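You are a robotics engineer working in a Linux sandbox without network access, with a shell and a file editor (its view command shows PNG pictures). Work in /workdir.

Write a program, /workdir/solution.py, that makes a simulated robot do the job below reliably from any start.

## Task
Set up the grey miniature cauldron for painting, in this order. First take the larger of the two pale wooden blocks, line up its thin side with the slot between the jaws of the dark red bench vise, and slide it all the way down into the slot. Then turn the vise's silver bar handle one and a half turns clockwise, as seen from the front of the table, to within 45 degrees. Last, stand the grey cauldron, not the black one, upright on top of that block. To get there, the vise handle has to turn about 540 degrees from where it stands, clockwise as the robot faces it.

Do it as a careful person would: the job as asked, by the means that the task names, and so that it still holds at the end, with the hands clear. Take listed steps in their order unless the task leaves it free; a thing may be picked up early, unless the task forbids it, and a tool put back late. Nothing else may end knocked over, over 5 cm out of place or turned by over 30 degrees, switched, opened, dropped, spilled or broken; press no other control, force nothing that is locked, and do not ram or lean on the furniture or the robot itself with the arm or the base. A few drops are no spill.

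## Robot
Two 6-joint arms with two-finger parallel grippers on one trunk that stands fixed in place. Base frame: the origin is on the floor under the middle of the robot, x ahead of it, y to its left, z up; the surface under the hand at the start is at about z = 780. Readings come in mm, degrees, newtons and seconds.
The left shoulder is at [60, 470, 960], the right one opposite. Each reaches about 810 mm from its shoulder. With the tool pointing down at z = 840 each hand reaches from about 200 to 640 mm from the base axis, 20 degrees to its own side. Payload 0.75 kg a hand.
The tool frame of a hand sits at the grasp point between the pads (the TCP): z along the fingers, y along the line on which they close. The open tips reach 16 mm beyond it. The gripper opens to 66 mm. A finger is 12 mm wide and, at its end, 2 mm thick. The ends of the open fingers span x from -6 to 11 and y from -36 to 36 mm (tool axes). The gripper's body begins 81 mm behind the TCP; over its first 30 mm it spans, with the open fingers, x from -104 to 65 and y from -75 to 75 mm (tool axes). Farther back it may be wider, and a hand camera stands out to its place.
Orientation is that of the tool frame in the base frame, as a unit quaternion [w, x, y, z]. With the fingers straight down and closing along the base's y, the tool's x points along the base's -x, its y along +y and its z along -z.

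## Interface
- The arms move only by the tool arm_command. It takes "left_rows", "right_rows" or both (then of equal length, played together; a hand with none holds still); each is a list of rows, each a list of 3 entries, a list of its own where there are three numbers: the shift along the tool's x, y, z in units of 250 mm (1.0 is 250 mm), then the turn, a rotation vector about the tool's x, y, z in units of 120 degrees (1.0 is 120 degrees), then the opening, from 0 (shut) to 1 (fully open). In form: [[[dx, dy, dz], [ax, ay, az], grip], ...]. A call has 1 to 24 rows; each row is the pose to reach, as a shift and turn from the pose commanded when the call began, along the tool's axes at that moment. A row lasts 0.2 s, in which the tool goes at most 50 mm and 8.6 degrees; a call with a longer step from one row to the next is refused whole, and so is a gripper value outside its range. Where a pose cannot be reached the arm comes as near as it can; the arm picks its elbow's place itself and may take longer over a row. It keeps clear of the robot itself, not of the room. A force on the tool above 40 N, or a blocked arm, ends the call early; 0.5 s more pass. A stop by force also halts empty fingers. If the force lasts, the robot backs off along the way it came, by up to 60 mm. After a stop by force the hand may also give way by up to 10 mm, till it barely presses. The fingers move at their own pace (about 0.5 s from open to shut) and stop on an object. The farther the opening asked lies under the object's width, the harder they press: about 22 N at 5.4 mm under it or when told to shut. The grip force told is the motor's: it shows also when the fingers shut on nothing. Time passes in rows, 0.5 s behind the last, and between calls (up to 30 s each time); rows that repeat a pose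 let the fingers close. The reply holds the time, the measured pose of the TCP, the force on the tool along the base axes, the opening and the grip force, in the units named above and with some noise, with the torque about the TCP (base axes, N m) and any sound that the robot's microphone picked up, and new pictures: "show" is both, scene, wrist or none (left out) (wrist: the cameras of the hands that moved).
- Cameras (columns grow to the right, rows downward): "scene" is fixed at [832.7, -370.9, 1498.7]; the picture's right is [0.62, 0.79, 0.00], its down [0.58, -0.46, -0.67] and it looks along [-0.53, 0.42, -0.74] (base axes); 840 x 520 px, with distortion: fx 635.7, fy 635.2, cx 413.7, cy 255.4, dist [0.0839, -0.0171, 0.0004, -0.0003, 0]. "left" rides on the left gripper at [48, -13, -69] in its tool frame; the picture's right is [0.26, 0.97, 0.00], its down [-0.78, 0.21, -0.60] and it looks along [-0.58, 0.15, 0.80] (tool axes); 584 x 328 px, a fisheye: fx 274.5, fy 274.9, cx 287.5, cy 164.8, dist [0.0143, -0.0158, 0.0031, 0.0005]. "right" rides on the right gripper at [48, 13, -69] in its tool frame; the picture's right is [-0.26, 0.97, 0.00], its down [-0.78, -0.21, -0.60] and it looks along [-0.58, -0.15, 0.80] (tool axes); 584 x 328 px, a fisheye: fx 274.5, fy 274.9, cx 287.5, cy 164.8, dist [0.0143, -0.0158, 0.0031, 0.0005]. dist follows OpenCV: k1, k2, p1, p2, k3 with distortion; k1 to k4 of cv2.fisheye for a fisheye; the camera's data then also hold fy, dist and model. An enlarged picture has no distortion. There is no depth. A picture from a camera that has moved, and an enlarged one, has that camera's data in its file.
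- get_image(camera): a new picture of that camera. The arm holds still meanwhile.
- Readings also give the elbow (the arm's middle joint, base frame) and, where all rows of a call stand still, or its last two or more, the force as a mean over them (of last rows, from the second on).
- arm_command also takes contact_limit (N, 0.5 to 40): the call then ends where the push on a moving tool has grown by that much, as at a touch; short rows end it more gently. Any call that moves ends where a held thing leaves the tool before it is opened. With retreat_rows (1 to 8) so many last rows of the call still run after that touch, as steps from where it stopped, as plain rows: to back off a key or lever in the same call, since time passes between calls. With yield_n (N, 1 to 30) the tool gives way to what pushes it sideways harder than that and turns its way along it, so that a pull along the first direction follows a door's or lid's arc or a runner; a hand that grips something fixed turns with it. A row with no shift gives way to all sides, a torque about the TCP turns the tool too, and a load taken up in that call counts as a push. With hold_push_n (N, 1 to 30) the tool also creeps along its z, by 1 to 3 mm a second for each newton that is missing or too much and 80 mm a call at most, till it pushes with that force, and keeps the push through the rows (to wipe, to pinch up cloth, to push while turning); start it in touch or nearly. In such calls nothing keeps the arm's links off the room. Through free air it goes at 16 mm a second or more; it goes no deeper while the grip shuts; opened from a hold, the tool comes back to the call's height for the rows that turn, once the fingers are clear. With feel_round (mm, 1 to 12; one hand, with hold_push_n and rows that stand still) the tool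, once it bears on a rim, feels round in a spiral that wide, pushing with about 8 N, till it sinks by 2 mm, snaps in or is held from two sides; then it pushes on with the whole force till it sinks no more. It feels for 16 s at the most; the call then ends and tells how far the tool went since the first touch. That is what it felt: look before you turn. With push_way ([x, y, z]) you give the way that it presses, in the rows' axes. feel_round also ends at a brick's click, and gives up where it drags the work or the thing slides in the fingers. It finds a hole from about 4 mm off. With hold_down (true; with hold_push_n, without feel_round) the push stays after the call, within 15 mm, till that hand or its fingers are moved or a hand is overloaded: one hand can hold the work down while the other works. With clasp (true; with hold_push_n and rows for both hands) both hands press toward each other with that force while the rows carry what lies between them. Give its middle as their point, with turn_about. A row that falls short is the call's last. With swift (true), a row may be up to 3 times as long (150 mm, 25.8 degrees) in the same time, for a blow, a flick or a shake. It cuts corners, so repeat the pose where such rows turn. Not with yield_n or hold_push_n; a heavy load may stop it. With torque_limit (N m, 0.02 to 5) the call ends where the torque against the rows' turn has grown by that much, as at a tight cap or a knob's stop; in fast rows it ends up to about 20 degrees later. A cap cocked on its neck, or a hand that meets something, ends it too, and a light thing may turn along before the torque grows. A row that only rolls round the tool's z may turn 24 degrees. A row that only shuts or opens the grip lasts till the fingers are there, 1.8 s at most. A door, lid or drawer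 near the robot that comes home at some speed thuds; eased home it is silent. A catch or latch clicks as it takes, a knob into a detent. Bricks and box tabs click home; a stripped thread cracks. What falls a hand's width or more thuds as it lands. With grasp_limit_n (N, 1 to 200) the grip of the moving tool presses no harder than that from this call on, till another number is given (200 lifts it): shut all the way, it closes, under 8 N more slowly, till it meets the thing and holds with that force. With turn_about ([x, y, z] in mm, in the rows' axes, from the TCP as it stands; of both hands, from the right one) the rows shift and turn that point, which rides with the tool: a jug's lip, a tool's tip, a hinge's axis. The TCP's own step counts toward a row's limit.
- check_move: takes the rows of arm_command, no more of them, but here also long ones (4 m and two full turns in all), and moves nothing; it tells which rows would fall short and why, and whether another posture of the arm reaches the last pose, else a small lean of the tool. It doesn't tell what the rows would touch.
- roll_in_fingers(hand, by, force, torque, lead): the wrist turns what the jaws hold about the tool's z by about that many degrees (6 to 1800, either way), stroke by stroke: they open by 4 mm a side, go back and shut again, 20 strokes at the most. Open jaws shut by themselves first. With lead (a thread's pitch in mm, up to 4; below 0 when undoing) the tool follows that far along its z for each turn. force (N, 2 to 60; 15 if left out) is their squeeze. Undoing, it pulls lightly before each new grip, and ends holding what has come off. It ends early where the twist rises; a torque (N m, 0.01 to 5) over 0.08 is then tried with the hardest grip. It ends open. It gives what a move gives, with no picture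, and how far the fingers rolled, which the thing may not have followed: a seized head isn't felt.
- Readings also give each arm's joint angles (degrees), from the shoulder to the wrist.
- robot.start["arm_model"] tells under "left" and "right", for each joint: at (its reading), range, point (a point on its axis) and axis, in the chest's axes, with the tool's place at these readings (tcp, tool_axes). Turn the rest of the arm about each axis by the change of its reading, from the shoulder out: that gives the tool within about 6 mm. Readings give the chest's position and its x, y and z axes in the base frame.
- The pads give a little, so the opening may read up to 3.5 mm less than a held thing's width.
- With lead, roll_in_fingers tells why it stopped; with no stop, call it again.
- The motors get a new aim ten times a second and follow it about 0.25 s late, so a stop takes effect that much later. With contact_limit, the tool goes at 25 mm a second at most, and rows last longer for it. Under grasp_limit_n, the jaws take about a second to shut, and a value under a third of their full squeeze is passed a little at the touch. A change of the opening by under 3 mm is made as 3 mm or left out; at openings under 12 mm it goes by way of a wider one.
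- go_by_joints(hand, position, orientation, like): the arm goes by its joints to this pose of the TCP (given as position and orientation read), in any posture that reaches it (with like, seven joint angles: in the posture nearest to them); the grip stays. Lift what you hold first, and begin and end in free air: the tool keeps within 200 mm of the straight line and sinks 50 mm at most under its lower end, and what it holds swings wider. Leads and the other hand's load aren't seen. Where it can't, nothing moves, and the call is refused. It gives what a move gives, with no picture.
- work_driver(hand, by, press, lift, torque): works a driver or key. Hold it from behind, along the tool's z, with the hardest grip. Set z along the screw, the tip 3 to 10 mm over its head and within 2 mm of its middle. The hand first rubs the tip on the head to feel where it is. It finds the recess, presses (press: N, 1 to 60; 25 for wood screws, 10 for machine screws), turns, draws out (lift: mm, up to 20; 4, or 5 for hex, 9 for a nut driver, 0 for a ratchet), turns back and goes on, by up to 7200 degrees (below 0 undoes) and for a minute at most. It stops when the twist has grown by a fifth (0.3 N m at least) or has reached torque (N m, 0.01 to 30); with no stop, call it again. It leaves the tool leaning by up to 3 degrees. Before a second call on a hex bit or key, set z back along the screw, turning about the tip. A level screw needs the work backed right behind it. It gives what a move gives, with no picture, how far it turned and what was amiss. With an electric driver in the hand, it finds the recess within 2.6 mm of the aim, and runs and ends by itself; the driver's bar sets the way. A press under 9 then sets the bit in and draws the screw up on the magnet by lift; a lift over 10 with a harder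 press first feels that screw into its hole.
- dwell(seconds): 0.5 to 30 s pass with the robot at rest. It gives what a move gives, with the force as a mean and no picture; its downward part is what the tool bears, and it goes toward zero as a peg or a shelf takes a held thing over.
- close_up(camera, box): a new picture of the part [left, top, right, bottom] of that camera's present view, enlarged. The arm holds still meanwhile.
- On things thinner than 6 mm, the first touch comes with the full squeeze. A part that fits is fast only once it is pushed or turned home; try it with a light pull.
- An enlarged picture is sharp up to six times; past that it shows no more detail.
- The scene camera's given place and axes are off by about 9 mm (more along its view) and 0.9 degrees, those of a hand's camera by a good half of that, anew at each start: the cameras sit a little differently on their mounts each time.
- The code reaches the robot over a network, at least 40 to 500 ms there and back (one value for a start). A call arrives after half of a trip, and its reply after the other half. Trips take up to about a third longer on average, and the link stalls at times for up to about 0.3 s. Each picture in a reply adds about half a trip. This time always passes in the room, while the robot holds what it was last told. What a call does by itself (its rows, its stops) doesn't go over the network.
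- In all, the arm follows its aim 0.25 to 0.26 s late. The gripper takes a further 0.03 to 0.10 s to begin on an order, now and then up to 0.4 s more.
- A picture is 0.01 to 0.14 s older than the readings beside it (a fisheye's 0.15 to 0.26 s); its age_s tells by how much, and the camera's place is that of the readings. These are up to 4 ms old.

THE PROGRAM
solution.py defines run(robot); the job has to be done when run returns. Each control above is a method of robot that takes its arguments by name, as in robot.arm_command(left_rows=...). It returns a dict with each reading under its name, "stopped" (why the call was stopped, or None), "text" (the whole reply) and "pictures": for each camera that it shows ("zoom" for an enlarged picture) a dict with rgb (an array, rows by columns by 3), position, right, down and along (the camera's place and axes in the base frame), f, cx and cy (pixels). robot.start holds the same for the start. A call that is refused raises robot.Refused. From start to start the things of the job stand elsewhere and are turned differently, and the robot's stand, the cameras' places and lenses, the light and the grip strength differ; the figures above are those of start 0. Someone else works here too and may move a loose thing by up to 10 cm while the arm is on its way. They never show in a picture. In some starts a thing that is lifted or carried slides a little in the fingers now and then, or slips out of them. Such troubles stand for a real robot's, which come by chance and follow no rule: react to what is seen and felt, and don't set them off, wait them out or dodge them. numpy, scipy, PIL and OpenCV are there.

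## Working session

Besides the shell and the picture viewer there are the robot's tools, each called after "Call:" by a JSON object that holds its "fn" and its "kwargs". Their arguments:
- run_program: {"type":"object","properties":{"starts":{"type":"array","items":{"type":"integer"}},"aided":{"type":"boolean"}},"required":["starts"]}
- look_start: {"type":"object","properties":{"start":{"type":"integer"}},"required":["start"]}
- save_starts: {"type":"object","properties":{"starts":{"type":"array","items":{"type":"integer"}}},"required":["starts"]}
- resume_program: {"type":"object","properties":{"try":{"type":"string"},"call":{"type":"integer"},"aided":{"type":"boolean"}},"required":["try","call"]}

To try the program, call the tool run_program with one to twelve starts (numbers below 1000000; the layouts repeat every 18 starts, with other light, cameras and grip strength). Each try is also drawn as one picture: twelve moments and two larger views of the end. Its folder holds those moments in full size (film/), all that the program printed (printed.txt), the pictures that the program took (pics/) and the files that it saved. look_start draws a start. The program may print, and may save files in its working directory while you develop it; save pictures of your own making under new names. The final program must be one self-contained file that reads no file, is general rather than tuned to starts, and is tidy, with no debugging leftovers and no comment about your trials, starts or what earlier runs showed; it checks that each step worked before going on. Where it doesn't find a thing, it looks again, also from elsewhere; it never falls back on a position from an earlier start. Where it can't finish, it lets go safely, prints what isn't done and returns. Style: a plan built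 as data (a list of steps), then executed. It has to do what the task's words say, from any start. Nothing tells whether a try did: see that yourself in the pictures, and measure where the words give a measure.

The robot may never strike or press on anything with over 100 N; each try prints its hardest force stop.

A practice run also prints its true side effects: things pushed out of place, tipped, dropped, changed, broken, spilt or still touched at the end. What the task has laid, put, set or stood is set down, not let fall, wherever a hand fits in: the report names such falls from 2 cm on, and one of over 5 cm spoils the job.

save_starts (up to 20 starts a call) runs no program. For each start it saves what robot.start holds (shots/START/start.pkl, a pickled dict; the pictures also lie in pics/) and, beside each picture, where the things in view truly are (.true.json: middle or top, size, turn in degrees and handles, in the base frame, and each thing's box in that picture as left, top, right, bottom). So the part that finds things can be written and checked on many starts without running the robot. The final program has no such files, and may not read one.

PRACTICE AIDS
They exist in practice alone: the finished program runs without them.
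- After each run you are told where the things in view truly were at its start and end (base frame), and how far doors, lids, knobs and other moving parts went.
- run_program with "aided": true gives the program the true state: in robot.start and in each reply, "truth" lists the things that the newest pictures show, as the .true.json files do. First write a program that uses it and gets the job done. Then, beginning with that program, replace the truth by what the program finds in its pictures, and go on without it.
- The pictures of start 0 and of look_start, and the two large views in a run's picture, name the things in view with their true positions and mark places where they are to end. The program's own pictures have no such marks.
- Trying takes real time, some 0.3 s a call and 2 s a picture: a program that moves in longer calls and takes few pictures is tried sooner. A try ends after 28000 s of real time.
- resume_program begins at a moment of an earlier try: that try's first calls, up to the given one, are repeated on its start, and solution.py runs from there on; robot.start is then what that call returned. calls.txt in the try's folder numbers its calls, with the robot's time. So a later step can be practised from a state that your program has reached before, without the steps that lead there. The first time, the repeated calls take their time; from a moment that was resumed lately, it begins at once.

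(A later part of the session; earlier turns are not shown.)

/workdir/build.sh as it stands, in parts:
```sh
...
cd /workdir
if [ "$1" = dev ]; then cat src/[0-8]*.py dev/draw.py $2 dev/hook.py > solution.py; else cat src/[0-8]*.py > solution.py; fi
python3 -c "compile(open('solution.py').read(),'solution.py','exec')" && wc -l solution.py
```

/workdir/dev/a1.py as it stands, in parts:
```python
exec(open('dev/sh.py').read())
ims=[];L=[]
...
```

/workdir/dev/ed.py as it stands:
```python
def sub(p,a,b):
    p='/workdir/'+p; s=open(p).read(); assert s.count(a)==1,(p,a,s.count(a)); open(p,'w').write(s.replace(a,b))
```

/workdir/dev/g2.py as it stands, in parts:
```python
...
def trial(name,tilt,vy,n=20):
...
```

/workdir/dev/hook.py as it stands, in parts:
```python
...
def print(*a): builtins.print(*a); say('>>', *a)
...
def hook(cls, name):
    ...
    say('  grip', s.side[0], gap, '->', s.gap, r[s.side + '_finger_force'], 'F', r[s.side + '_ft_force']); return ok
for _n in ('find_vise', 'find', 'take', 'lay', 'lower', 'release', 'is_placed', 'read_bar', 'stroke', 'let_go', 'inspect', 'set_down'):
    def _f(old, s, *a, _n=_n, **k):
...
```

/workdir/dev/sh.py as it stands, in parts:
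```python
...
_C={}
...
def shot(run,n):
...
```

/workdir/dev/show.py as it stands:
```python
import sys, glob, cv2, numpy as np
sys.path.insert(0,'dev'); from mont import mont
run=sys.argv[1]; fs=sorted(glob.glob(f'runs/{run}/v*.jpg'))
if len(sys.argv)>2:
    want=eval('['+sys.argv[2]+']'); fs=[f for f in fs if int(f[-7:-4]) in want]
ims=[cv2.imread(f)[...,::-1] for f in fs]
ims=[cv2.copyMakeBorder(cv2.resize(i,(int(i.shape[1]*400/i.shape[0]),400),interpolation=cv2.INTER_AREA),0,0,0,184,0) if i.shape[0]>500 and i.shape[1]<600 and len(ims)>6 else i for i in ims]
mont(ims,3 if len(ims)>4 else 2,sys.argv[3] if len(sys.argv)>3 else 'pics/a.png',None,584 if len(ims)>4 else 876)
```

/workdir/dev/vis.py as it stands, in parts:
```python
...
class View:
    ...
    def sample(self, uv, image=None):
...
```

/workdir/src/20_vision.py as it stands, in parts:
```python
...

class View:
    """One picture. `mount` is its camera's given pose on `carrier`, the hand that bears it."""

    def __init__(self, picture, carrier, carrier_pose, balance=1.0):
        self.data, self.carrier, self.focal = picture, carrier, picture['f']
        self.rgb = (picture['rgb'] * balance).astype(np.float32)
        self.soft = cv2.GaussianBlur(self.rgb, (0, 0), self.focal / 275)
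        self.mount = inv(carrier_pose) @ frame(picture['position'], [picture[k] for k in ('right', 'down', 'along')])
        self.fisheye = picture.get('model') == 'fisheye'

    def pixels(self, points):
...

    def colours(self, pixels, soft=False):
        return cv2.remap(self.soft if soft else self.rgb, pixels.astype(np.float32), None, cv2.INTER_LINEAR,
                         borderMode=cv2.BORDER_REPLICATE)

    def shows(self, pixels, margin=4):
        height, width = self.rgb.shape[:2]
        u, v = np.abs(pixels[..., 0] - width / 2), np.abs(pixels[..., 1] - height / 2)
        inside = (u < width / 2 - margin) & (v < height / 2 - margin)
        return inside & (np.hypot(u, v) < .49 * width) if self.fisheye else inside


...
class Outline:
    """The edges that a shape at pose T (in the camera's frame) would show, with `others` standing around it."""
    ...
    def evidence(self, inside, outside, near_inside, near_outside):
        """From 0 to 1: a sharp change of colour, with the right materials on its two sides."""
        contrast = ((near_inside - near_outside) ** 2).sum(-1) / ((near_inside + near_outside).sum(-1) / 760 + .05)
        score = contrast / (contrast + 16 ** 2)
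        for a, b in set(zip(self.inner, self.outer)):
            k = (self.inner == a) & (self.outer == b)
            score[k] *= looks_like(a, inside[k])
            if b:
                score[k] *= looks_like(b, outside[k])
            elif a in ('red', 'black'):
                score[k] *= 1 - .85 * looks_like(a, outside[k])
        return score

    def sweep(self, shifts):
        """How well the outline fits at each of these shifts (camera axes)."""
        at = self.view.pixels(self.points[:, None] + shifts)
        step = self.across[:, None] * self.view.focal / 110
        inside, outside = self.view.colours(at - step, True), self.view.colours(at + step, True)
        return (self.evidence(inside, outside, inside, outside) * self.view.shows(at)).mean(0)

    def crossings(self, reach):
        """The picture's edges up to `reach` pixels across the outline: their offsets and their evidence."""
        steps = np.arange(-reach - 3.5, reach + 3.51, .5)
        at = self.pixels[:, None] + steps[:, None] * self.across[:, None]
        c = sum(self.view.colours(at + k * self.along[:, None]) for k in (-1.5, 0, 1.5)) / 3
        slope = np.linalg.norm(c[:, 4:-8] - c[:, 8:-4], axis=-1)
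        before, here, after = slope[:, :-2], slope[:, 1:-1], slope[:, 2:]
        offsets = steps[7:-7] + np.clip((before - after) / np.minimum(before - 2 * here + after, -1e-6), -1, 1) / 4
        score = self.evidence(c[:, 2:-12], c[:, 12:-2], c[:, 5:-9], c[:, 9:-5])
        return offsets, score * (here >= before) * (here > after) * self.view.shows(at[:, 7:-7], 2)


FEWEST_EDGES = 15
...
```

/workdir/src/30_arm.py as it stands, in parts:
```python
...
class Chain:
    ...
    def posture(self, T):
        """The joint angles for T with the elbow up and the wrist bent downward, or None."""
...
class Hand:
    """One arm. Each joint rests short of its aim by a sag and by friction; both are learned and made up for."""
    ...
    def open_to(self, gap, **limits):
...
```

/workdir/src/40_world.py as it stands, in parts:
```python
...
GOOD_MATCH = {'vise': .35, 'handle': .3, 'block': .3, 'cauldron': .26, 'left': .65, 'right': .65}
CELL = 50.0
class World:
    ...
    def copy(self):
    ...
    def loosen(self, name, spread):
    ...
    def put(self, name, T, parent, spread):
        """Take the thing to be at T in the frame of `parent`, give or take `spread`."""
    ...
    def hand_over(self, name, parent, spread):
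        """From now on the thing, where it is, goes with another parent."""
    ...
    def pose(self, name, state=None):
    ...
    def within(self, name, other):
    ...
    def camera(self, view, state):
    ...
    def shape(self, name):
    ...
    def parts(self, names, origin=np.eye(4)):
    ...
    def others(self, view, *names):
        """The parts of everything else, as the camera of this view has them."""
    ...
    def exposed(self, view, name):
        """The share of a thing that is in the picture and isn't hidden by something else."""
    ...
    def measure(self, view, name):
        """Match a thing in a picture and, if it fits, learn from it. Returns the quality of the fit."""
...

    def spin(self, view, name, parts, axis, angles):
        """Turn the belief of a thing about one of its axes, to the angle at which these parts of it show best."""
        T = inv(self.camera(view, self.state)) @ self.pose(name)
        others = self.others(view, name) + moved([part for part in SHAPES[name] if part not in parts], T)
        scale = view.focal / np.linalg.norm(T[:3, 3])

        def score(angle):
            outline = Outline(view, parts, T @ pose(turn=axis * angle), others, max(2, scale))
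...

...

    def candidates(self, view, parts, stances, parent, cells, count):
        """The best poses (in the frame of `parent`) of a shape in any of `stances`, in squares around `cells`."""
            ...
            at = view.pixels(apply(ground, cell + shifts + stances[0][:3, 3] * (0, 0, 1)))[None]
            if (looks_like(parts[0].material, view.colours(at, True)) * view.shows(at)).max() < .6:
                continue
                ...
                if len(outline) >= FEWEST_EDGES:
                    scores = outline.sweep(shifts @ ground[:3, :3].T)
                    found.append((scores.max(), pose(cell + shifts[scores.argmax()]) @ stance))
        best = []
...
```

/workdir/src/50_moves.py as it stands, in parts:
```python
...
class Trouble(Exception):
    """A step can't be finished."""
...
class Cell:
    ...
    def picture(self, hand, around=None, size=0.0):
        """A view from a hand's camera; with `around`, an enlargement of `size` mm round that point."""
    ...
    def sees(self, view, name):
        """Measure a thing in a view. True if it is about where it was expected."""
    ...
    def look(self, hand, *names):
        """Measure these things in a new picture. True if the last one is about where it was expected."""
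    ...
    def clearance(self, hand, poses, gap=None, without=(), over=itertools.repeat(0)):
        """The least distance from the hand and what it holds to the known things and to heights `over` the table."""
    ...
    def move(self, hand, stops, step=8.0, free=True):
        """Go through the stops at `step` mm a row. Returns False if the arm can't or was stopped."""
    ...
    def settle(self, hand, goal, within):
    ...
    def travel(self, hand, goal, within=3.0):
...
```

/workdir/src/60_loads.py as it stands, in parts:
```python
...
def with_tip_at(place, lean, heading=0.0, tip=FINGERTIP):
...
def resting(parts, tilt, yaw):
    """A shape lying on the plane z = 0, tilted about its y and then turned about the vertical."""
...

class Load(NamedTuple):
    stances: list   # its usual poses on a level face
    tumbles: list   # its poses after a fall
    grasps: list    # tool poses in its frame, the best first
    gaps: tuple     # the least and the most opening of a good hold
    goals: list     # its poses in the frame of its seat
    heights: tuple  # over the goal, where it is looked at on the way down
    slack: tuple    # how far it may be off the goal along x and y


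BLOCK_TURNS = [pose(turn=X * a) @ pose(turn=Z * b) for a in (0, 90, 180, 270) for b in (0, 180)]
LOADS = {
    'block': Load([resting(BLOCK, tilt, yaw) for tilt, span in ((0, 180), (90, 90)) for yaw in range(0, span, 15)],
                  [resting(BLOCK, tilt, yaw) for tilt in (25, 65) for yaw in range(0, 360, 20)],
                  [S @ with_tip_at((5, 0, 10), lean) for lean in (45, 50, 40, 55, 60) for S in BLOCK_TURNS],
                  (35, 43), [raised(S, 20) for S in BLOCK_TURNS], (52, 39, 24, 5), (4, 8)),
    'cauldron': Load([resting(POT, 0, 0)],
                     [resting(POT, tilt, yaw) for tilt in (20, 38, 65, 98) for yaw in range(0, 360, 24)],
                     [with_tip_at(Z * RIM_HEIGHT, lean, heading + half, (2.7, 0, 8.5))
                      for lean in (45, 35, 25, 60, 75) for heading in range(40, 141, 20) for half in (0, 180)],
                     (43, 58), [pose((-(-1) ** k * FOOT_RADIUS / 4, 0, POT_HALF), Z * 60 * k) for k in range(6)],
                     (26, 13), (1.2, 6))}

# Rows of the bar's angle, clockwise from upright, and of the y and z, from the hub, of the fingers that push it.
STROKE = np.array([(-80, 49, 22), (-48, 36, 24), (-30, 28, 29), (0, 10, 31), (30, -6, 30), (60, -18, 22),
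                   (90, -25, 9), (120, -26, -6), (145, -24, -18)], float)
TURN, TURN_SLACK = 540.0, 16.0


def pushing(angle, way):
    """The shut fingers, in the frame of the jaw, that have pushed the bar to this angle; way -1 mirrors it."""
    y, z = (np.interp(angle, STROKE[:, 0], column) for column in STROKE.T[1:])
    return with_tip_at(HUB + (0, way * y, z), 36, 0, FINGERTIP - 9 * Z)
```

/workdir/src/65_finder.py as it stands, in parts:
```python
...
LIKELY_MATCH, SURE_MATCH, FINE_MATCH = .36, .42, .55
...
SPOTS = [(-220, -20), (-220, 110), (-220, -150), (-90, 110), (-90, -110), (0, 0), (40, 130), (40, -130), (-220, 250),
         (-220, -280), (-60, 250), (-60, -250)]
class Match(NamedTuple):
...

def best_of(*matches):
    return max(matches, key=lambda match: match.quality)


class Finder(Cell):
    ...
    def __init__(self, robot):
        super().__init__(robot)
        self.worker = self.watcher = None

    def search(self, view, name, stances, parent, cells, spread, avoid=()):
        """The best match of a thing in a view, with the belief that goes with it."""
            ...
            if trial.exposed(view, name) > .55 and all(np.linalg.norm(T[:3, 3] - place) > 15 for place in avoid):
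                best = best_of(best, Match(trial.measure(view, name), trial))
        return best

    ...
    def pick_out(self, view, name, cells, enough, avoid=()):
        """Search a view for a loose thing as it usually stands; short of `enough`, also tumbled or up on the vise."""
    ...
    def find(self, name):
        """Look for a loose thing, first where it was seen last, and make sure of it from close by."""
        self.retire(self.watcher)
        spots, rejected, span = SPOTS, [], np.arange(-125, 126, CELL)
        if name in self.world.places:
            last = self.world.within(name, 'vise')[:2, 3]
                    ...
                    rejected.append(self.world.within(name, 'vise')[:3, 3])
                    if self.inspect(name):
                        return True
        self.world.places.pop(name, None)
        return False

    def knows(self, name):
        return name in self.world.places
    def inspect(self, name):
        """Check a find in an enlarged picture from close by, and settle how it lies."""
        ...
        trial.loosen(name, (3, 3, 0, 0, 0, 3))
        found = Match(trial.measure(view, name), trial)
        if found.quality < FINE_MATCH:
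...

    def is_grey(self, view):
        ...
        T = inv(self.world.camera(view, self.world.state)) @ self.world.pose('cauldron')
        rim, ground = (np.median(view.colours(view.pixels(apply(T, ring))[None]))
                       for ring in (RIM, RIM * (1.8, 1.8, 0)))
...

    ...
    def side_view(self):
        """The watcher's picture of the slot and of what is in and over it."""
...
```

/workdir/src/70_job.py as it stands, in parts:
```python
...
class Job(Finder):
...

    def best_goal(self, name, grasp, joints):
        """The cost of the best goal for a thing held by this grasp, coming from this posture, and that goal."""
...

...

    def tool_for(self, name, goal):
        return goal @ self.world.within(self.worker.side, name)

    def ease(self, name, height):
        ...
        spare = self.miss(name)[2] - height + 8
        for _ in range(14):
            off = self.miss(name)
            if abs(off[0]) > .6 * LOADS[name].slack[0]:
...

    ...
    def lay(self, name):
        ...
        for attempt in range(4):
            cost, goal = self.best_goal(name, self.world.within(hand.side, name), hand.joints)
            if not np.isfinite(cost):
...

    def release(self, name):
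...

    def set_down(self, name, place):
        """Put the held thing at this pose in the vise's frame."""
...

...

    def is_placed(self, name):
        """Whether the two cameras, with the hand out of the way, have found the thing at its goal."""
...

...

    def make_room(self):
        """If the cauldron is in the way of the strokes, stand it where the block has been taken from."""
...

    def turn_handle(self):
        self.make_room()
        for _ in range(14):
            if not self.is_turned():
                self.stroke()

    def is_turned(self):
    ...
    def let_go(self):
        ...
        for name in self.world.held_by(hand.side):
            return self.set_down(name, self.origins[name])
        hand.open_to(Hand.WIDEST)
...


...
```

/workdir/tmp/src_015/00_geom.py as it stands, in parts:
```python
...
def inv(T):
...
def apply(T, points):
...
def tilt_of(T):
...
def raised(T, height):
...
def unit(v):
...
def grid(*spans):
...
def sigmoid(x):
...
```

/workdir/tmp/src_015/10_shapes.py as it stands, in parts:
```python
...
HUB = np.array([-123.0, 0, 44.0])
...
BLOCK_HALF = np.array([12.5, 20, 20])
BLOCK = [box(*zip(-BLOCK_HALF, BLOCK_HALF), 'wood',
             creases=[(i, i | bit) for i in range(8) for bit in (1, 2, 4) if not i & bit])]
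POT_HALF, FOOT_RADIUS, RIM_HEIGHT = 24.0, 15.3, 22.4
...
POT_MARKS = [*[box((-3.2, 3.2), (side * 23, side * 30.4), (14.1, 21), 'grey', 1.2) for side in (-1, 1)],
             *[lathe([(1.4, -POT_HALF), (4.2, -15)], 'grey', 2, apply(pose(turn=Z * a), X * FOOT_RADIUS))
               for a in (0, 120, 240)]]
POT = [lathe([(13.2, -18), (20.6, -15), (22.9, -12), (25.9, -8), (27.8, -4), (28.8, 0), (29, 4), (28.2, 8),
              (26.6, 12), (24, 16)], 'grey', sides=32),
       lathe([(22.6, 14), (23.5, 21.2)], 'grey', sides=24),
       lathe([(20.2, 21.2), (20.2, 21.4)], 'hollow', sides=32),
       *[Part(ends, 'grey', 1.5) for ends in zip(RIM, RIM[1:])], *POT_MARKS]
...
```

View /workdir/pics/a.png

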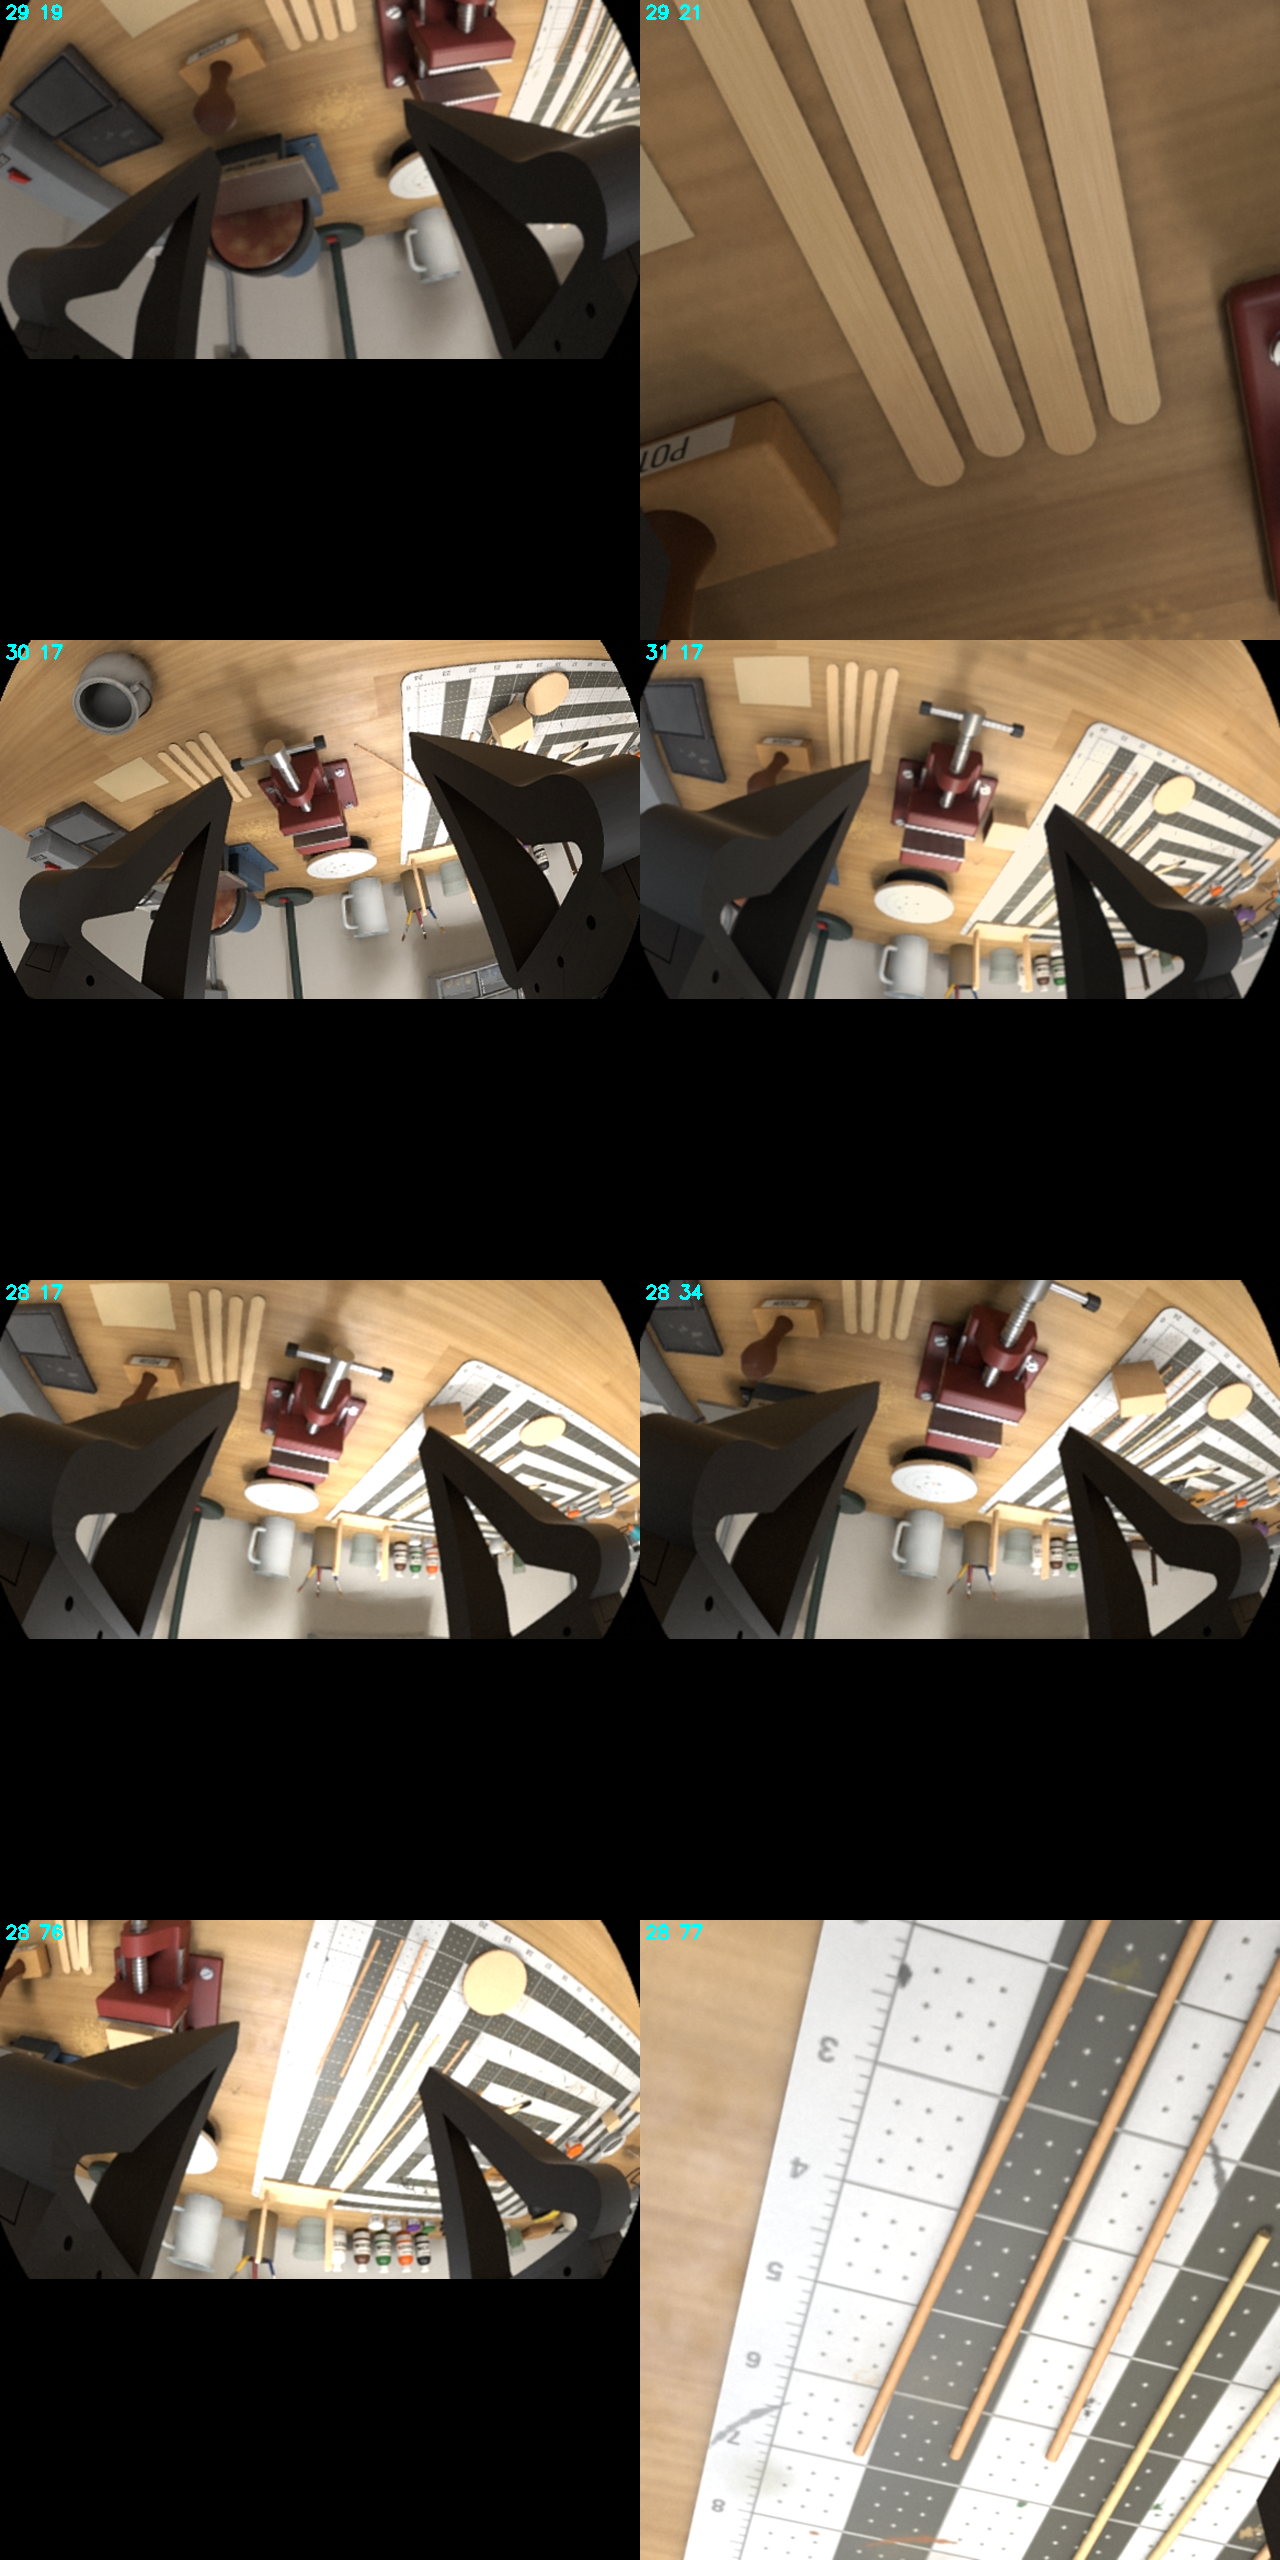

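```bash
cd /workdir && export OMP_NUM_THREADS=1; python3 dev/show.py 021_start43 "10"; python3 - <<'E'
import cv2
a=cv2.imread('/workdir/runs/021_start43/v010.jpg'); b=cv2.imread('/workdir/runs/021_start36/v026.jpg')
cv2.imwrite('/workdir/pics/a.png',cv2.hconcat([a,b]))
E
( (for r in 34 35 37 38 39; do python3 dev/dump.py /workdir/runs/021_start$r/solution.py 021_start$r 30; done; python3 dev/dump.py /workdir/runs/019_start20/solution.py 019_start20 30;python3 dev/dump.py /workdir/runs/019_start4/solution.py 019_start4 30 ) > tmp/d1.txt 2>&1 &
(for r in 36 40 41 42 ; do python3 dev/dump.py /workdir/runs/021_start$r/solution.py 021_start$r 30; done; python3 dev/dump.py /workdir/runs/021_start43/solution.py 021_start43 17; for r in 22 27; do python3 dev/dump.py /workdir/runs/019_start$r/solution.py 019_start$r 34; done ) > tmp/d2.txt 2>&1 & wait ); cat tmp/d1.txt tmp/d2.txt | grep -v Setback | tr '\n' ' '
```

```text
021_start34 30 021_start35 30 021_start37 30 021_start38 30 021_start39 30 019_start20 30 019_start4 30 021_start36 30 021_start40 30 021_start41 30 021_start42 30 021_start43 17 019_start22 34 019_start27 34 
```

View /workdir/pics/a.png

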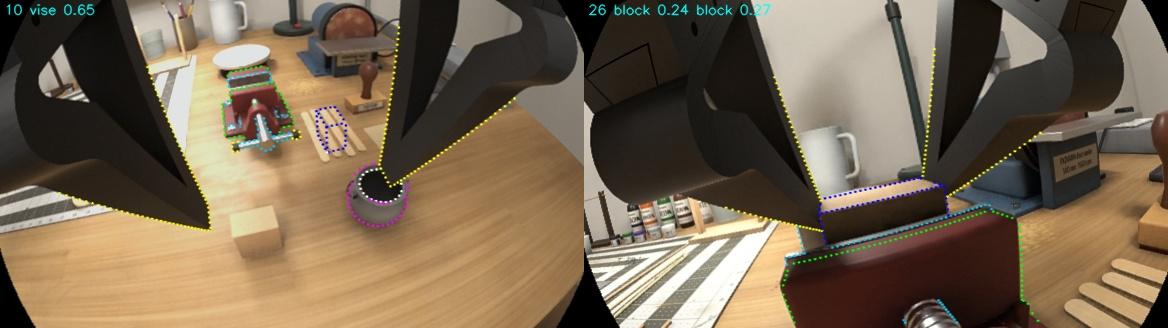

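```bash
cd /workdir && export OMP_NUM_THREADS=1; cp -r src tmp/src_021; python3 - <<'E'
exec(open('/workdir/dev/ed.py').read())
sub('src/20_vision.py','''    def shows(self, pixels, margin=4):''','''    @functools.cached_property
    def busy(self):
        """From 0 to 1 for each pixel: how sharply the colour changes there."""
        slopes = [cv2.Sobel(self.soft, -1, dx, 1 - dx, scale=self.focal / 700) for dx in (0, 1)]
        return sharpness(np.concatenate(slopes, -1), 2 * self.soft)

    def shows(self, pixels, margin=4):''')
sub('src/20_vision.py','''    def colours(self, pixels, soft=False):
        return cv2.remap(self.soft if soft else self.rgb, pixels.astype(np.float32), None, cv2.INTER_LINEAR,
                         borderMode=cv2.BORDER_REPLICATE)

''','')
sub('src/20_vision.py','''class View:
''','''def sample(image, pixels):
    return cv2.remap(image, pixels.astype(np.float32), None, cv2.INTER_LINEAR, borderMode=cv2.BORDER_REPLICATE)


def sharpness(difference, total):
    """From 0 to 1: how clearly two colours differ, given their difference and their sum."""
    contrast = (difference ** 2).sum(-1) / (total.sum(-1) / 760 + .05)
    return contrast / (contrast + 16 ** 2)


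class View:
''')
sub('src/20_vision.py','''        contrast = ((near_inside - near_outside) ** 2).sum(-1) / ((near_inside + near_outside).sum(-1) / 760 + .05)
        score = contrast / (contrast + 16 ** 2)
''','''        score = sharpness(near_inside - near_outside, near_inside + near_outside)
''')
sub('src/20_vision.py','''    def crossings(self, reach):''','''    def plainness(self, shifts=np.zeros((1, 3))):
        """At each of these shifts, from 0 to 1: how free of other edges the faces within the outline are."""
        pairs = [(np.roll(self.points, len(self) // k, 0), share) for k in (2, 3, 5) for share in (.3, .5)]
        points = np.vstack([self.points + (other - self.points) * share for other, share in pairs])
        room = np.linalg.norm(unit(points)[:, None] - unit(self.points), axis=-1).min(1) * np.linalg.norm(points[0])
        points = points[room >= min(6, np.quantile(room, .9))]
        points = points[::len(points) // 24 + 1]
        return (1 - sample(self.view.busy, self.view.pixels(points[:, None] + shifts)).mean(0)) ** 2

    def crossings(self, reach):''')
import re
for f in ('src/20_vision.py','src/40_world.py','src/65_finder.py'):
    s=open(f).read()
    s=s.replace("self.view.colours(at - step, True), self.view.colours(at + step, True)","sample(self.view.soft, at - step), sample(self.view.soft, at + step)")
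    s=s.replace("view.colours(at, True)","sample(view.soft, at)").replace("self.view.colours(","sample(self.view.rgb, ").replace("view.colours(","sample(view.rgb, ")
    open(f,'w').write(s)
sub('src/40_world.py',"""                    scores = outline.sweep(shifts @ ground[:3, :3].T)
""","""                    moves = shifts @ ground[:3, :3].T
                    scores = outline.sweep(moves) * (outline.plainness(moves) if len(parts) == 1 else 1)
""")
E
grep -n "colours(" src/*.py; cat > dev/b1.py <<'E'
exec(open('dev/sh.py').read())
import re
for k in GOOD_MATCH:
    if k=='block': GOOD_MATCH[k]=.15
def pics(run,pat,after=0):
    L=open(f'runs/{run}/debug.txt').read().split('\n'); out=[]
    for i,l in enumerate(L):
        if l.startswith(pat): out.append([int(m.split()[1]) for m in L[i:i+400] if m.startswith('  pic')][after])
    return out
def plain(w,view,name):
    o=Outline(view,w.shape(name),inv(w.camera(view,w.state))@w.pose(name),w.others(view,name),most=100)
    return o.plainness()[0] if len(o)>=15 else 0
runs=sorted(f.split('/')[-1][:-4] for f in glob.glob('tmp/shots/0[12][19]_*.pkl'))[int(sys.argv[1])::2]
for run in runs:
    n=pics(run,'== find block')[0]; job,view,tr=shot(run,n); job.sees(view,'vise'); w=job.world
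    span=np.arange(-125,126,CELL); cells=grid(span-220,span-20,(0,)); text=run[-2:]
    for stances,spread in ((LOADS['block'].stances,(12,12,1,.5,.5,10)),(LOADS['block'].stances+LOADS['block'].tumbles,(12,12,5,10,10,10))):
        res=[]
        for T in w.candidates(view,BLOCK,stances,'vise',cells,6):
            t=w.copy(); t.put('block',T,'vise',spread)
            if t.exposed(view,'block')>.55:
                q=t.measure(view,'block'); p=plain(t,view,'block'); res.append((np.linalg.norm(t.within('block','vise')[:3,3]-tr['block'][0])<8,q*p,q,p))
        for ok in (True,False):
            r=max([r for r in res if r[0]==ok],default=(0,0,0,0)); text+=' %s %.2f=%.2fx%.2f'%('T' if ok else 'F',*r[1:])
        text+=' |'
    job,view,tr=shot(run,n+2); t=job.world; t.loosen('block',(3,3,0,0,0,3)); q=t.measure(view,'block'); p=plain(t,view,'block')
    print(text,'zoom %.2f=%.2fx%.2f'%(q*p,q,p),flush=True)
E
(python3 dev/b1.py 0 > tmp/d1.txt 2>&1 & python3 dev/b1.py 1 > tmp/d2.txt 2>&1; wait); cat tmp/d1.txt tmp/d2.txt
```

```text
20 T 0.48=0.68x0.70 F 0.20=0.29x0.70 | T 0.52=0.72x0.72 F 0.42=0.52x0.82 | zoom 0.54=0.62x0.86
27 T 0.42=0.55x0.77 F 0.04=0.17x0.23 | T 0.47=0.66x0.71 F 0.47=0.60x0.78 | zoom 0.51=0.60x0.85
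34 T 0.44=0.59x0.75 F 0.15=0.19x0.80 | T 0.51=0.69x0.74 F 0.29=0.50x0.57 | zoom 0.50=0.62x0.81
36 T 0.46=0.58x0.80 F 0.13=0.21x0.62 | T 0.55=0.68x0.80 F 0.52=0.60x0.87 | zoom 0.53=0.64x0.83
38 T 0.40=0.68x0.60 F 0.11=0.30x0.36 | T 0.53=0.74x0.72 F 0.33=0.42x0.79 | zoom 0.48=0.61x0.79
40 T 0.38=0.59x0.65 F 0.11=0.16x0.68 | T 0.00=0.00x0.00 F 0.51=0.58x0.88 | zoom 0.48=0.58x0.82
42 T 0.44=0.62x0.72 F 0.13=0.27x0.48 | T 0.43=0.65x0.67 F 0.36=0.39x0.91 | zoom 0.43=0.52x0.84
22 T 0.41=0.59x0.70 F 0.15=0.20x0.74 | T 0.46=0.69x0.67 F 0.48=0.60x0.81 | zoom 0.54=0.61x0.88
t4 T 0.47=0.59x0.80 F 0.20=0.25x0.78 | T 0.52=0.66x0.78 F 0.42=0.45x0.94 | zoom 0.48=0.57x0.84
35 T 0.43=0.65x0.67 F 0.27=0.50x0.54 | T 0.46=0.72x0.64 F 0.19=0.31x0.62 | zoom 0.49=0.64x0.77
37 T 0.37=0.60x0.62 F 0.21=0.31x0.68 | T 0.47=0.69x0.68 F 0.36=0.49x0.74 | zoom 0.45=0.58x0.78
39 T 0.42=0.57x0.73 F 0.08=0.11x0.75 | T 0.47=0.63x0.75 F 0.18=0.24x0.73 | zoom 0.42=0.51x0.83
41 T 0.47=0.64x0.74 F 0.20=0.32x0.64 | T 0.00=0.00x0.00 F 0.31=0.33x0.94 | zoom 0.49=0.59x0.83
43 T 0.42=0.55x0.77 F 0.27=0.34x0.79 | T 0.49=0.61x0.79 F 0.33=0.47x0.69 | zoom 0.17=0.50x0.34
```

```bash
cd /workdir && python3 - <<'E'
import glob,re,numpy as np
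for f in sorted(glob.glob('runs/0[12][1-9]_*/debug.txt')):
    held=None; out=[]; n=0; first=False
    for l in open(f):
        if l.startswith('== take'): name=l.split()[2]
        if l.startswith('  grip') and l.split()[2]=='0' : held=name; first=True
        if l.startswith(('== release','>> Setb')): held=None
        if l.startswith('  pic'): n=l.split()[1]; cam=l.split()[2]
        if held and l.strip().startswith(held) and 'trial' not in l and ' by ' in l:
            by=np.array(re.search(r'by \[([^]]*)\]',l).group(1).split(),float)
            if np.linalg.norm(by[:3])>(4 if first else 2.5) or np.abs(by[3:5]).max()>5: out.append('%s pic%s%s %s'%(held[:3],n,'*'*first,by.round(0).astype(int)))
            first=False
    if out: print(f.split('/')[1],' ; '.join(out)[:260])
E
```

```text
015_start18 blo pic13 [ 0  0 -4  0  1  0]
015_start27 blo pic13 [ 1 -4 -1  0  0  0]
016_start27 blo pic13 [ 1 -4 -1  0  0  0]
017_start27 blo pic13 [ 1 -4 -1  0  0  0]
018_start27 blo pic13 [ 1 -4 -1  0  0  0]
019_start20 blo pic16 [ 0  0 -4  0 -2  0] ; blo pic17 [ 0  3 -2  0  0  0] ; blo pic22 [-2  0 -3  0 -2  0]
021_start36 blo pic20 [ 0  0 -6  0 -1  0]
021_start39 cau pic49 [ 2  0 -2  0 -1  0]
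```

```bash
cd /workdir && export OMP_NUM_THREADS=1; python3 - <<'E'
exec(open('/workdir/dev/ed.py').read())
sub('src/20_vision.py',"""        return (1 - sample(self.view.busy, self.view.pixels(points[:, None] + shifts)).mean(0)) ** 2
""","""        return sigmoid((.33 - sample(self.view.busy, self.view.pixels(points[:, None] + shifts)).mean(0)) / .04)
""")
sub('src/40_world.py',"""                    scores = outline.sweep(moves) * (outline.plainness(moves) if len(parts) == 1 else 1)
""","""                    scores = outline.sweep(moves) * (outline.plainness(moves) if parts == BLOCK else 1)
""")
sub('src/40_world.py',"""    def spin(self""","""    def plainness(self, view, name):
        outline = Outline(view, self.parts([name], self.camera(view, self.state)), np.eye(4), self.others(view, name))
        return outline.plainness()[0] if len(outline) >= FEWEST_EDGES else 0.0

    def spin(self""")
sub('src/65_finder.py',"""def best_of(*matches):""","""def try_out(world, view, name):
    \"\"\"Match a thing in a trial belief. Sticks and stripes have a block's edges too, but not its plain faces.\"\"\"
    quality = world.measure(view, name)
    return Match(quality * world.plainness(view, name) if name == 'block' else quality, world)


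def best_of(*matches):""")
sub('src/65_finder.py',"best_of(best, Match(trial.measure(view, name), trial))","best_of(best, try_out(trial, view, name))")
sub('src/65_finder.py',"found = Match(trial.measure(view, name), trial)","found = try_out(trial, view, name)")
sub('src/65_finder.py',"""        self.worker = self.watcher = None
""","""        self.worker = self.watcher = None
        self.homes, self.misses = {}, {name: [] for name in LOADS}
""")
sub('src/65_finder.py',"""        spots, rejected, span = SPOTS, [], np.arange(-125, 126, CELL)
""","""        spots, span = SPOTS, np.arange(-125, 126, CELL)
        rejected = [a for a, b in itertools.combinations(self.misses[name], 2) if np.linalg.norm(a - b) < 20]
""")
sub('src/65_finder.py',"""                    if self.inspect(name):
                        return True
        self.world.places.pop(name, None)
""","""                    if self.inspect(name):
                        self.homes.setdefault(name, self.world.within(name, 'vise')[:3, 3] * (1, 1, 0))
                        return True
        self.world.places.pop(name, None)
        self.misses[name].clear()
""")

# loads
s=open('src/60_loads.py').read()
a=s.index("class Load("); b=s.index("# Rows of the bar")
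s=s[:a]+'''class Load(NamedTuple):
    stances: list   # its usual poses on a level face
    tumbles: list   # its poses after a fall
    grasps: list    # tool poses in its frame, the best first
    steep: list     # more of them, to get it out of a tight place
    gaps: tuple     # the least and the most opening of a good hold
    parked: list    # its poses when it is put aside
    goals: list     # its poses in the frame of its seat
    heights: tuple  # over the goal, where it is looked at on the way down
    slack: tuple    # how far it may be off the goal along x and y


def block_grasps(tip, leans):
    return [S @ with_tip_at(tip, lean) for lean in leans for S in BLOCK_TURNS]


def neck_grasps(leans):
    return [with_tip_at(Z * RIM_HEIGHT, lean, heading + half, (2.7, 0, 8.5))
            for lean in leans for heading in range(40, 141, 20) for half in (0, 180)]


BLOCK_TURNS = [pose(turn=X * a) @ pose(turn=Z * b) for a in (0, 90, 180, 270) for b in (0, 180)]
LOADS = {
    'block': Load(
        stances=[resting(BLOCK, tilt, yaw) for tilt, span in ((0, 180), (90, 90)) for yaw in range(0, span, 15)],
        tumbles=[resting(BLOCK, tilt, yaw) for tilt in (25, 65) for yaw in range(0, 360, 20)],
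        grasps=block_grasps((5, 0, 10), (45, 50, 40, 55, 60)),
        steep=block_grasps((4, 0, 2), (15, 75, 0, 90, 30, 60)),
        gaps=(35, 43),
        parked=[resting(BLOCK, tilt, 0) @ S for tilt in (0, 90) for S in BLOCK_TURNS],
        goals=[raised(S, BLOCK_HALF[2]) for S in BLOCK_TURNS],
        heights=(52, 39, 24, 5),
        slack=(4, 8)),
    'cauldron': Load(
        stances=[resting(POT, 0, 0)],
        tumbles=[resting(POT, tilt, yaw) for tilt in (20, 38, 65, 98) for yaw in range(0, 360, 24)],
        grasps=neck_grasps((45, 35, 25, 60, 75)),
        steep=neck_grasps((15, 0)),
        gaps=(43, 58),
        parked=[resting(POT, 0, yaw) for yaw in range(0, 360, 45)],
        goals=[pose((-(-1) ** k * FOOT_RADIUS / 4, 0, POT_HALF), Z * 60 * k) for k in range(6)],
        heights=(26, 13),
        slack=(1.2, 6))}

'''+s[b:]
open('src/60_loads.py','w').write(s)

s=open('src/70_job.py').read()
a=s.index("    def best_goal("); b=s.index("    def tool_for(")
s=s[:a]+'''    def best_goal(self, name, goals, grasp, joints):
        """The cost of the best goal for a thing held by this grasp, coming from this posture, and that goal."""
        load, hand, options = LOADS[name], self.worker, []
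        for goal in goals:
            poses, cost = [goal @ grasp, raised(goal, load.heights[0]) @ grasp], np.inf
            if poses[0][2, 2] < 0:
                cost = self.cost(hand, poses, np.mean(load.gaps), (name,))
            if np.isfinite(cost):
                cost += np.abs(hand.chain.posture(poses[0]) - joints).max() / 40
            options.append((cost, goal))
        return min(options, key=lambda option: option[0])

    def best_grasp(self, name, goals, grasps):
        """The grasp that is best for taking a thing where it lies and for bringing it to a goal, or None."""
        hand, best = self.worker, (np.inf, None)
        for rank, grasp in enumerate(grasps):
            T, cost = self.world.pose(name) @ grasp, 2 * rank / len(grasps)
            cost += self.cost(hand, [T, T @ pose(-45 * Z)], Hand.WIDEST) if T[2, 2] < 0 else np.inf
            if cost < best[0]:
                cost += self.best_goal(name, goals, grasp, hand.chain.posture(T))[0]
                best = min(best, (cost, grasp), key=lambda option: option[0])
        return best[1]

    def take(self, name, grasp):
        hand, world = self.worker, self.world
        if grasp is None:
            self.misses[name].append(world.within(name, 'vise')[:3, 3])
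            raise Trouble('there is no room to take hold of the %s' % name)
        hand.opening = 1.0
        self.travel(hand, world.pose(name) @ grasp @ pose(-45 * Z))
        for back, step in ((14, 8), (0, 4)):
            world.loosen(name, (3, 3, 0, 0, 0, 3))
            if not self.look(hand, 'vise', name):
                self.misses[name].append(world.within(name, 'vise')[:3, 3])
                raise Trouble('the %s is no longer where it was' % name)
            if not self.move(hand, [world.pose(name) @ grasp @ pose(-back * Z)], step):
                raise Trouble('the fingers have met something')
        self.settle(hand, world.pose(name) @ grasp, 1.5)
        hand.open_to(0)
        least, most = LOADS[name].gaps
        if not least <= hand.gap <= most:
            raise Trouble('the fingers have not got a good hold of the %s' % name)
        self.origins[name] = world.within(name, 'vise')
        world.hand_over(name, hand.side, (3, 2, 3, 3, 5, 3))
        self.move(hand, [raised(world.pose(hand.side), 20)])
        if not self.sees_held(name):
            raise Trouble('the %s is not to be seen in the fingers' % name)

    def sees_held(self, name):
        """Measure the held thing in the fingers, in which it may have slid."""
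        view, seen = self.picture(self.worker), False
        for slide in (1, 3):
            if not seen:
                self.world.loosen(name, slide * np.array([2, .5, 2, 1, 4, 1]))
                seen = self.sees(view, name)
        self.sees(view, 'vise')
        return seen

    def examine(self, name, first=False):
        """Measure the held thing and its seat with both cameras."""
        seen = self.sees_held(name)
        view = self.side_view()
        if name == 'cauldron':
            if not self.sees(view, 'block') and first:
                self.placed.clear()
                raise Trouble('the block is not to be seen in the slot')
            if first:
                self.sees(view, name)
                self.world.spin(view, name, POT_MARKS, Z, grid((0, 180), range(-15, 16, 3)).sum(1))
        if not (self.sees(view, name) or seen):
            raise Trouble('the %s is not to be seen in the fingers' % name)

'''+s[b:]
s=s.replace("self.best_goal(name, self.world.within(hand.side, name), hand.joints)","self.best_goal(name, self.goals(name), self.world.within(hand.side, name), hand.joints)")
a=s.index("    def set_down("); b=s.index("    def is_placed(")
s=s[:a]+'''    def set_down(self, name, T):
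        self.travel(self.worker, self.tool_for(name, raised(T, 20)))
        self.move(self.worker, [self.tool_for(name, raised(T, -2))], 4, free=False)
        self.release(name)

    def park(self, name):
        """Put a thing where one of the loose things has first stood, as far as can be from the rest."""
        load, hand, world = LOADS[name], self.worker, self.world
        rest = np.array([HUB] + [world.within(other, 'vise')[:3, 3] for other in LOADS if other != name])
        home = max(self.homes.values(), key=lambda spot: np.linalg.norm(rest - spot, axis=1).min())
        goals = [world.pose('vise') @ pose(home) @ T for T in load.parked]
        self.take(name, self.best_grasp(name, goals, load.steep + load.grasps))
        self.set_down(name, self.best_goal(name, goals, world.within(hand.side, name), hand.joints)[1])

    def fetch(self, name):
        """Find a thing and bring it to its goal; if it lies too awkwardly for that, by way of a free place."""
        for _ in range(2):
            if not self.find(name):
                raise Trouble('the %s is not to be seen' % name)
            if self.is_placed(name):
                return
            grasp = self.best_grasp(name, self.goals(name), LOADS[name].grasps)
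            if grasp is not None:
                self.take(name, grasp)
                return self.lay(name)
            self.park(name)

'''+s[b:]
a=s.index("    def make_room("); b=s.index("        for _ in range(14):\n            if not self.is_turned")
s=s[:a]+'''    def turn_handle(self):
        """Move the cauldron if it is in the way of the strokes, then stroke until the count is full."""
        arc = [self.world.pose('jaw') @ pushing(angle, 1) for angle in STROKE[:, 0]]
        if self.find('cauldron') and self.clearance(self.worker, arc, 0.0, ('vise', 'jaw', 'handle', 'block')) < 4:
            self.park('cauldron')
'''+s[b:]
s=s.replace("return self.set_down(name, self.origins[name])","return self.set_down(name, self.world.pose('vise') @ self.origins[name])")
open('src/70_job.py','w').write(s)
sub('dev/hook.py',"'inspect', 'set_down')","'inspect', 'set_down', 'park')")
E
./build.sh dev; cat > dev/b2.py <<'E'
exec(open('dev/sh.py').read())
cases=[('020_start29',n) for n in (19,21,24,27,32,34)]+[('020_start30',n) for n in (17,19,22,34)]+[('020_start31',n) for n in (17,18,20,22,24,26,29,31)]+[('020_start28',n) for n in (17,19,23,25,27,29,31,34,36)]+[('021_start43',10),('021_start43',12)]
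for run,n in cases[int(sys.argv[1])::2]:
    job,view,tr=shot(run,n); w=job.world; t0=time.time()
    if view.fisheye:
        job.sees(view,'vise'); w.places.pop('block',None)
        cam=inv(w.pose('vise'))@w.pose(view.carrier); c=view.mount[:3,3]; x,y=apply(cam,c+260*unit(np.array([15,0,10])-c))[:2]
        span=np.arange(-125,126,CELL); f=job.pick_out(view,'block',grid(span+x,span+y,(0,)),SURE_MATCH)
    else:
        cell=w.within('block','vise')[:3,3]*(1,1,0); trial=w.copy(); trial.loosen('block',(3,3,0,0,0,3)); f=try_out(trial,view,'block')
        del w.places['block']; f=best_of(f,job.pick_out(view,'block',[cell],FINE_MATCH))
    T=f.world.within('block','vise') if f.world else np.eye(4)
    print(run[-2:],n,'far' if view.fisheye else 'zoom','%.2f'%f.quality,T[:3,3].round(),round(tilt_of(T)),'TRUE' if np.linalg.norm(T[:3,3]-tr['block'][0])<10 else tr['block'][0],'%.0fs'%(time.time()-t0),flush=True)
E
(python3 dev/b2.py 0 > tmp/d1.txt 2>&1 & python3 dev/b2.py 1 > tmp/d2.txt 2>&1; wait); cat tmp/d1.txt tmp/d2.txt | sort | sed 's/  */ /g'
```

```text
1552 solution.py
28 17 far 0.39 [ 6. -52. 50.] 63 [-62. 128. 22.] 32s
28 19 zoom 0.22 [-149. -54. 20.] 65 [-62. 128. 22.] 6s
28 23 far 0.45 [-116. -162. 16.] 93 [-62. 128. 22.] 29s
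28 25 zoom 0.15 [ -46. -140. 23.] 25 [-62. 128. 22.] 4s
28 27 far 0.40 [-194. -203. 24.] 27 [-62. 128. 22.] 26s
28 29 zoom 0.11 [ -13. -205. 20.] 65 [-62. 128. 22.] 4s
28 31 far 0.46 [-130. -165. 19.] 68 [-62. 128. 22.] 27s
28 34 far 0.58 [-61. 130. 20.] 0 TRUE 6s
28 36 zoom 0.66 [-61. 129. 20.] 0 TRUE 1s
29 19 far 0.24 [-27. -73. 20.] 0 [105. -4. 12.] 27s
29 21 zoom 0.36 [-56. -85. 12.] 97 [105. -4. 12.] 6s
29 24 far 0.37 [ -78. -189. 24.] 26 [105. -4. 12.] 31s
29 27 far 0.47 [-103. -52. 20.] 3 [105. -4. 12.] 28s
29 32 far 0.27 [-115. 76. 20.] 0 [105. -4. 12.] 23s
29 34 zoom 0.24 [-123. -102. 23.] 25 [105. -4. 12.] 5s
30 17 far 0.24 [-107. -135. 20.] 0 [-62. 228. 17.] 31s
30 19 zoom 0.19 [-87. -75. 23.] 25 [-62. 228. 17.] 5s
30 22 far 0.26 [-103. -49. 20.] 0 [-62. 228. 17.] 31s
30 34 far 0.48 [-103. -52. 20.] 3 [-62. 228. 17.] 27s
31 17 far 0.43 [11. 76. 13.] 90 TRUE 6s
31 18 far 0.37 [12. 75. 12.] 90 TRUE 30s
31 20 zoom 0.14 [ -80. -118. 20.] 0 [13. 77. 12.] 6s
31 22 far 0.48 [-117. -162. 16.] 93 [13. 77. 12.] 28s
31 24 zoom 0.46 [-109. -171. 12.] 90 [13. 77. 12.] 5s
31 26 far 0.42 [-111. -206. 14.] 92 [13. 77. 12.] 27s
31 29 far 0.66 [-126. -163. 20.] 99 [13. 77. 12.] 30s
31 31 zoom 0.20 [ -46. -208. 12.] 90 [13. 77. 12.] 4s
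43 10 far 0.54 [-221. 30. 20.] 0 TRUE 6s
43 12 zoom 0.11 [-109. -110. 20.] 0 [-221. 30. 20.] 6s
```

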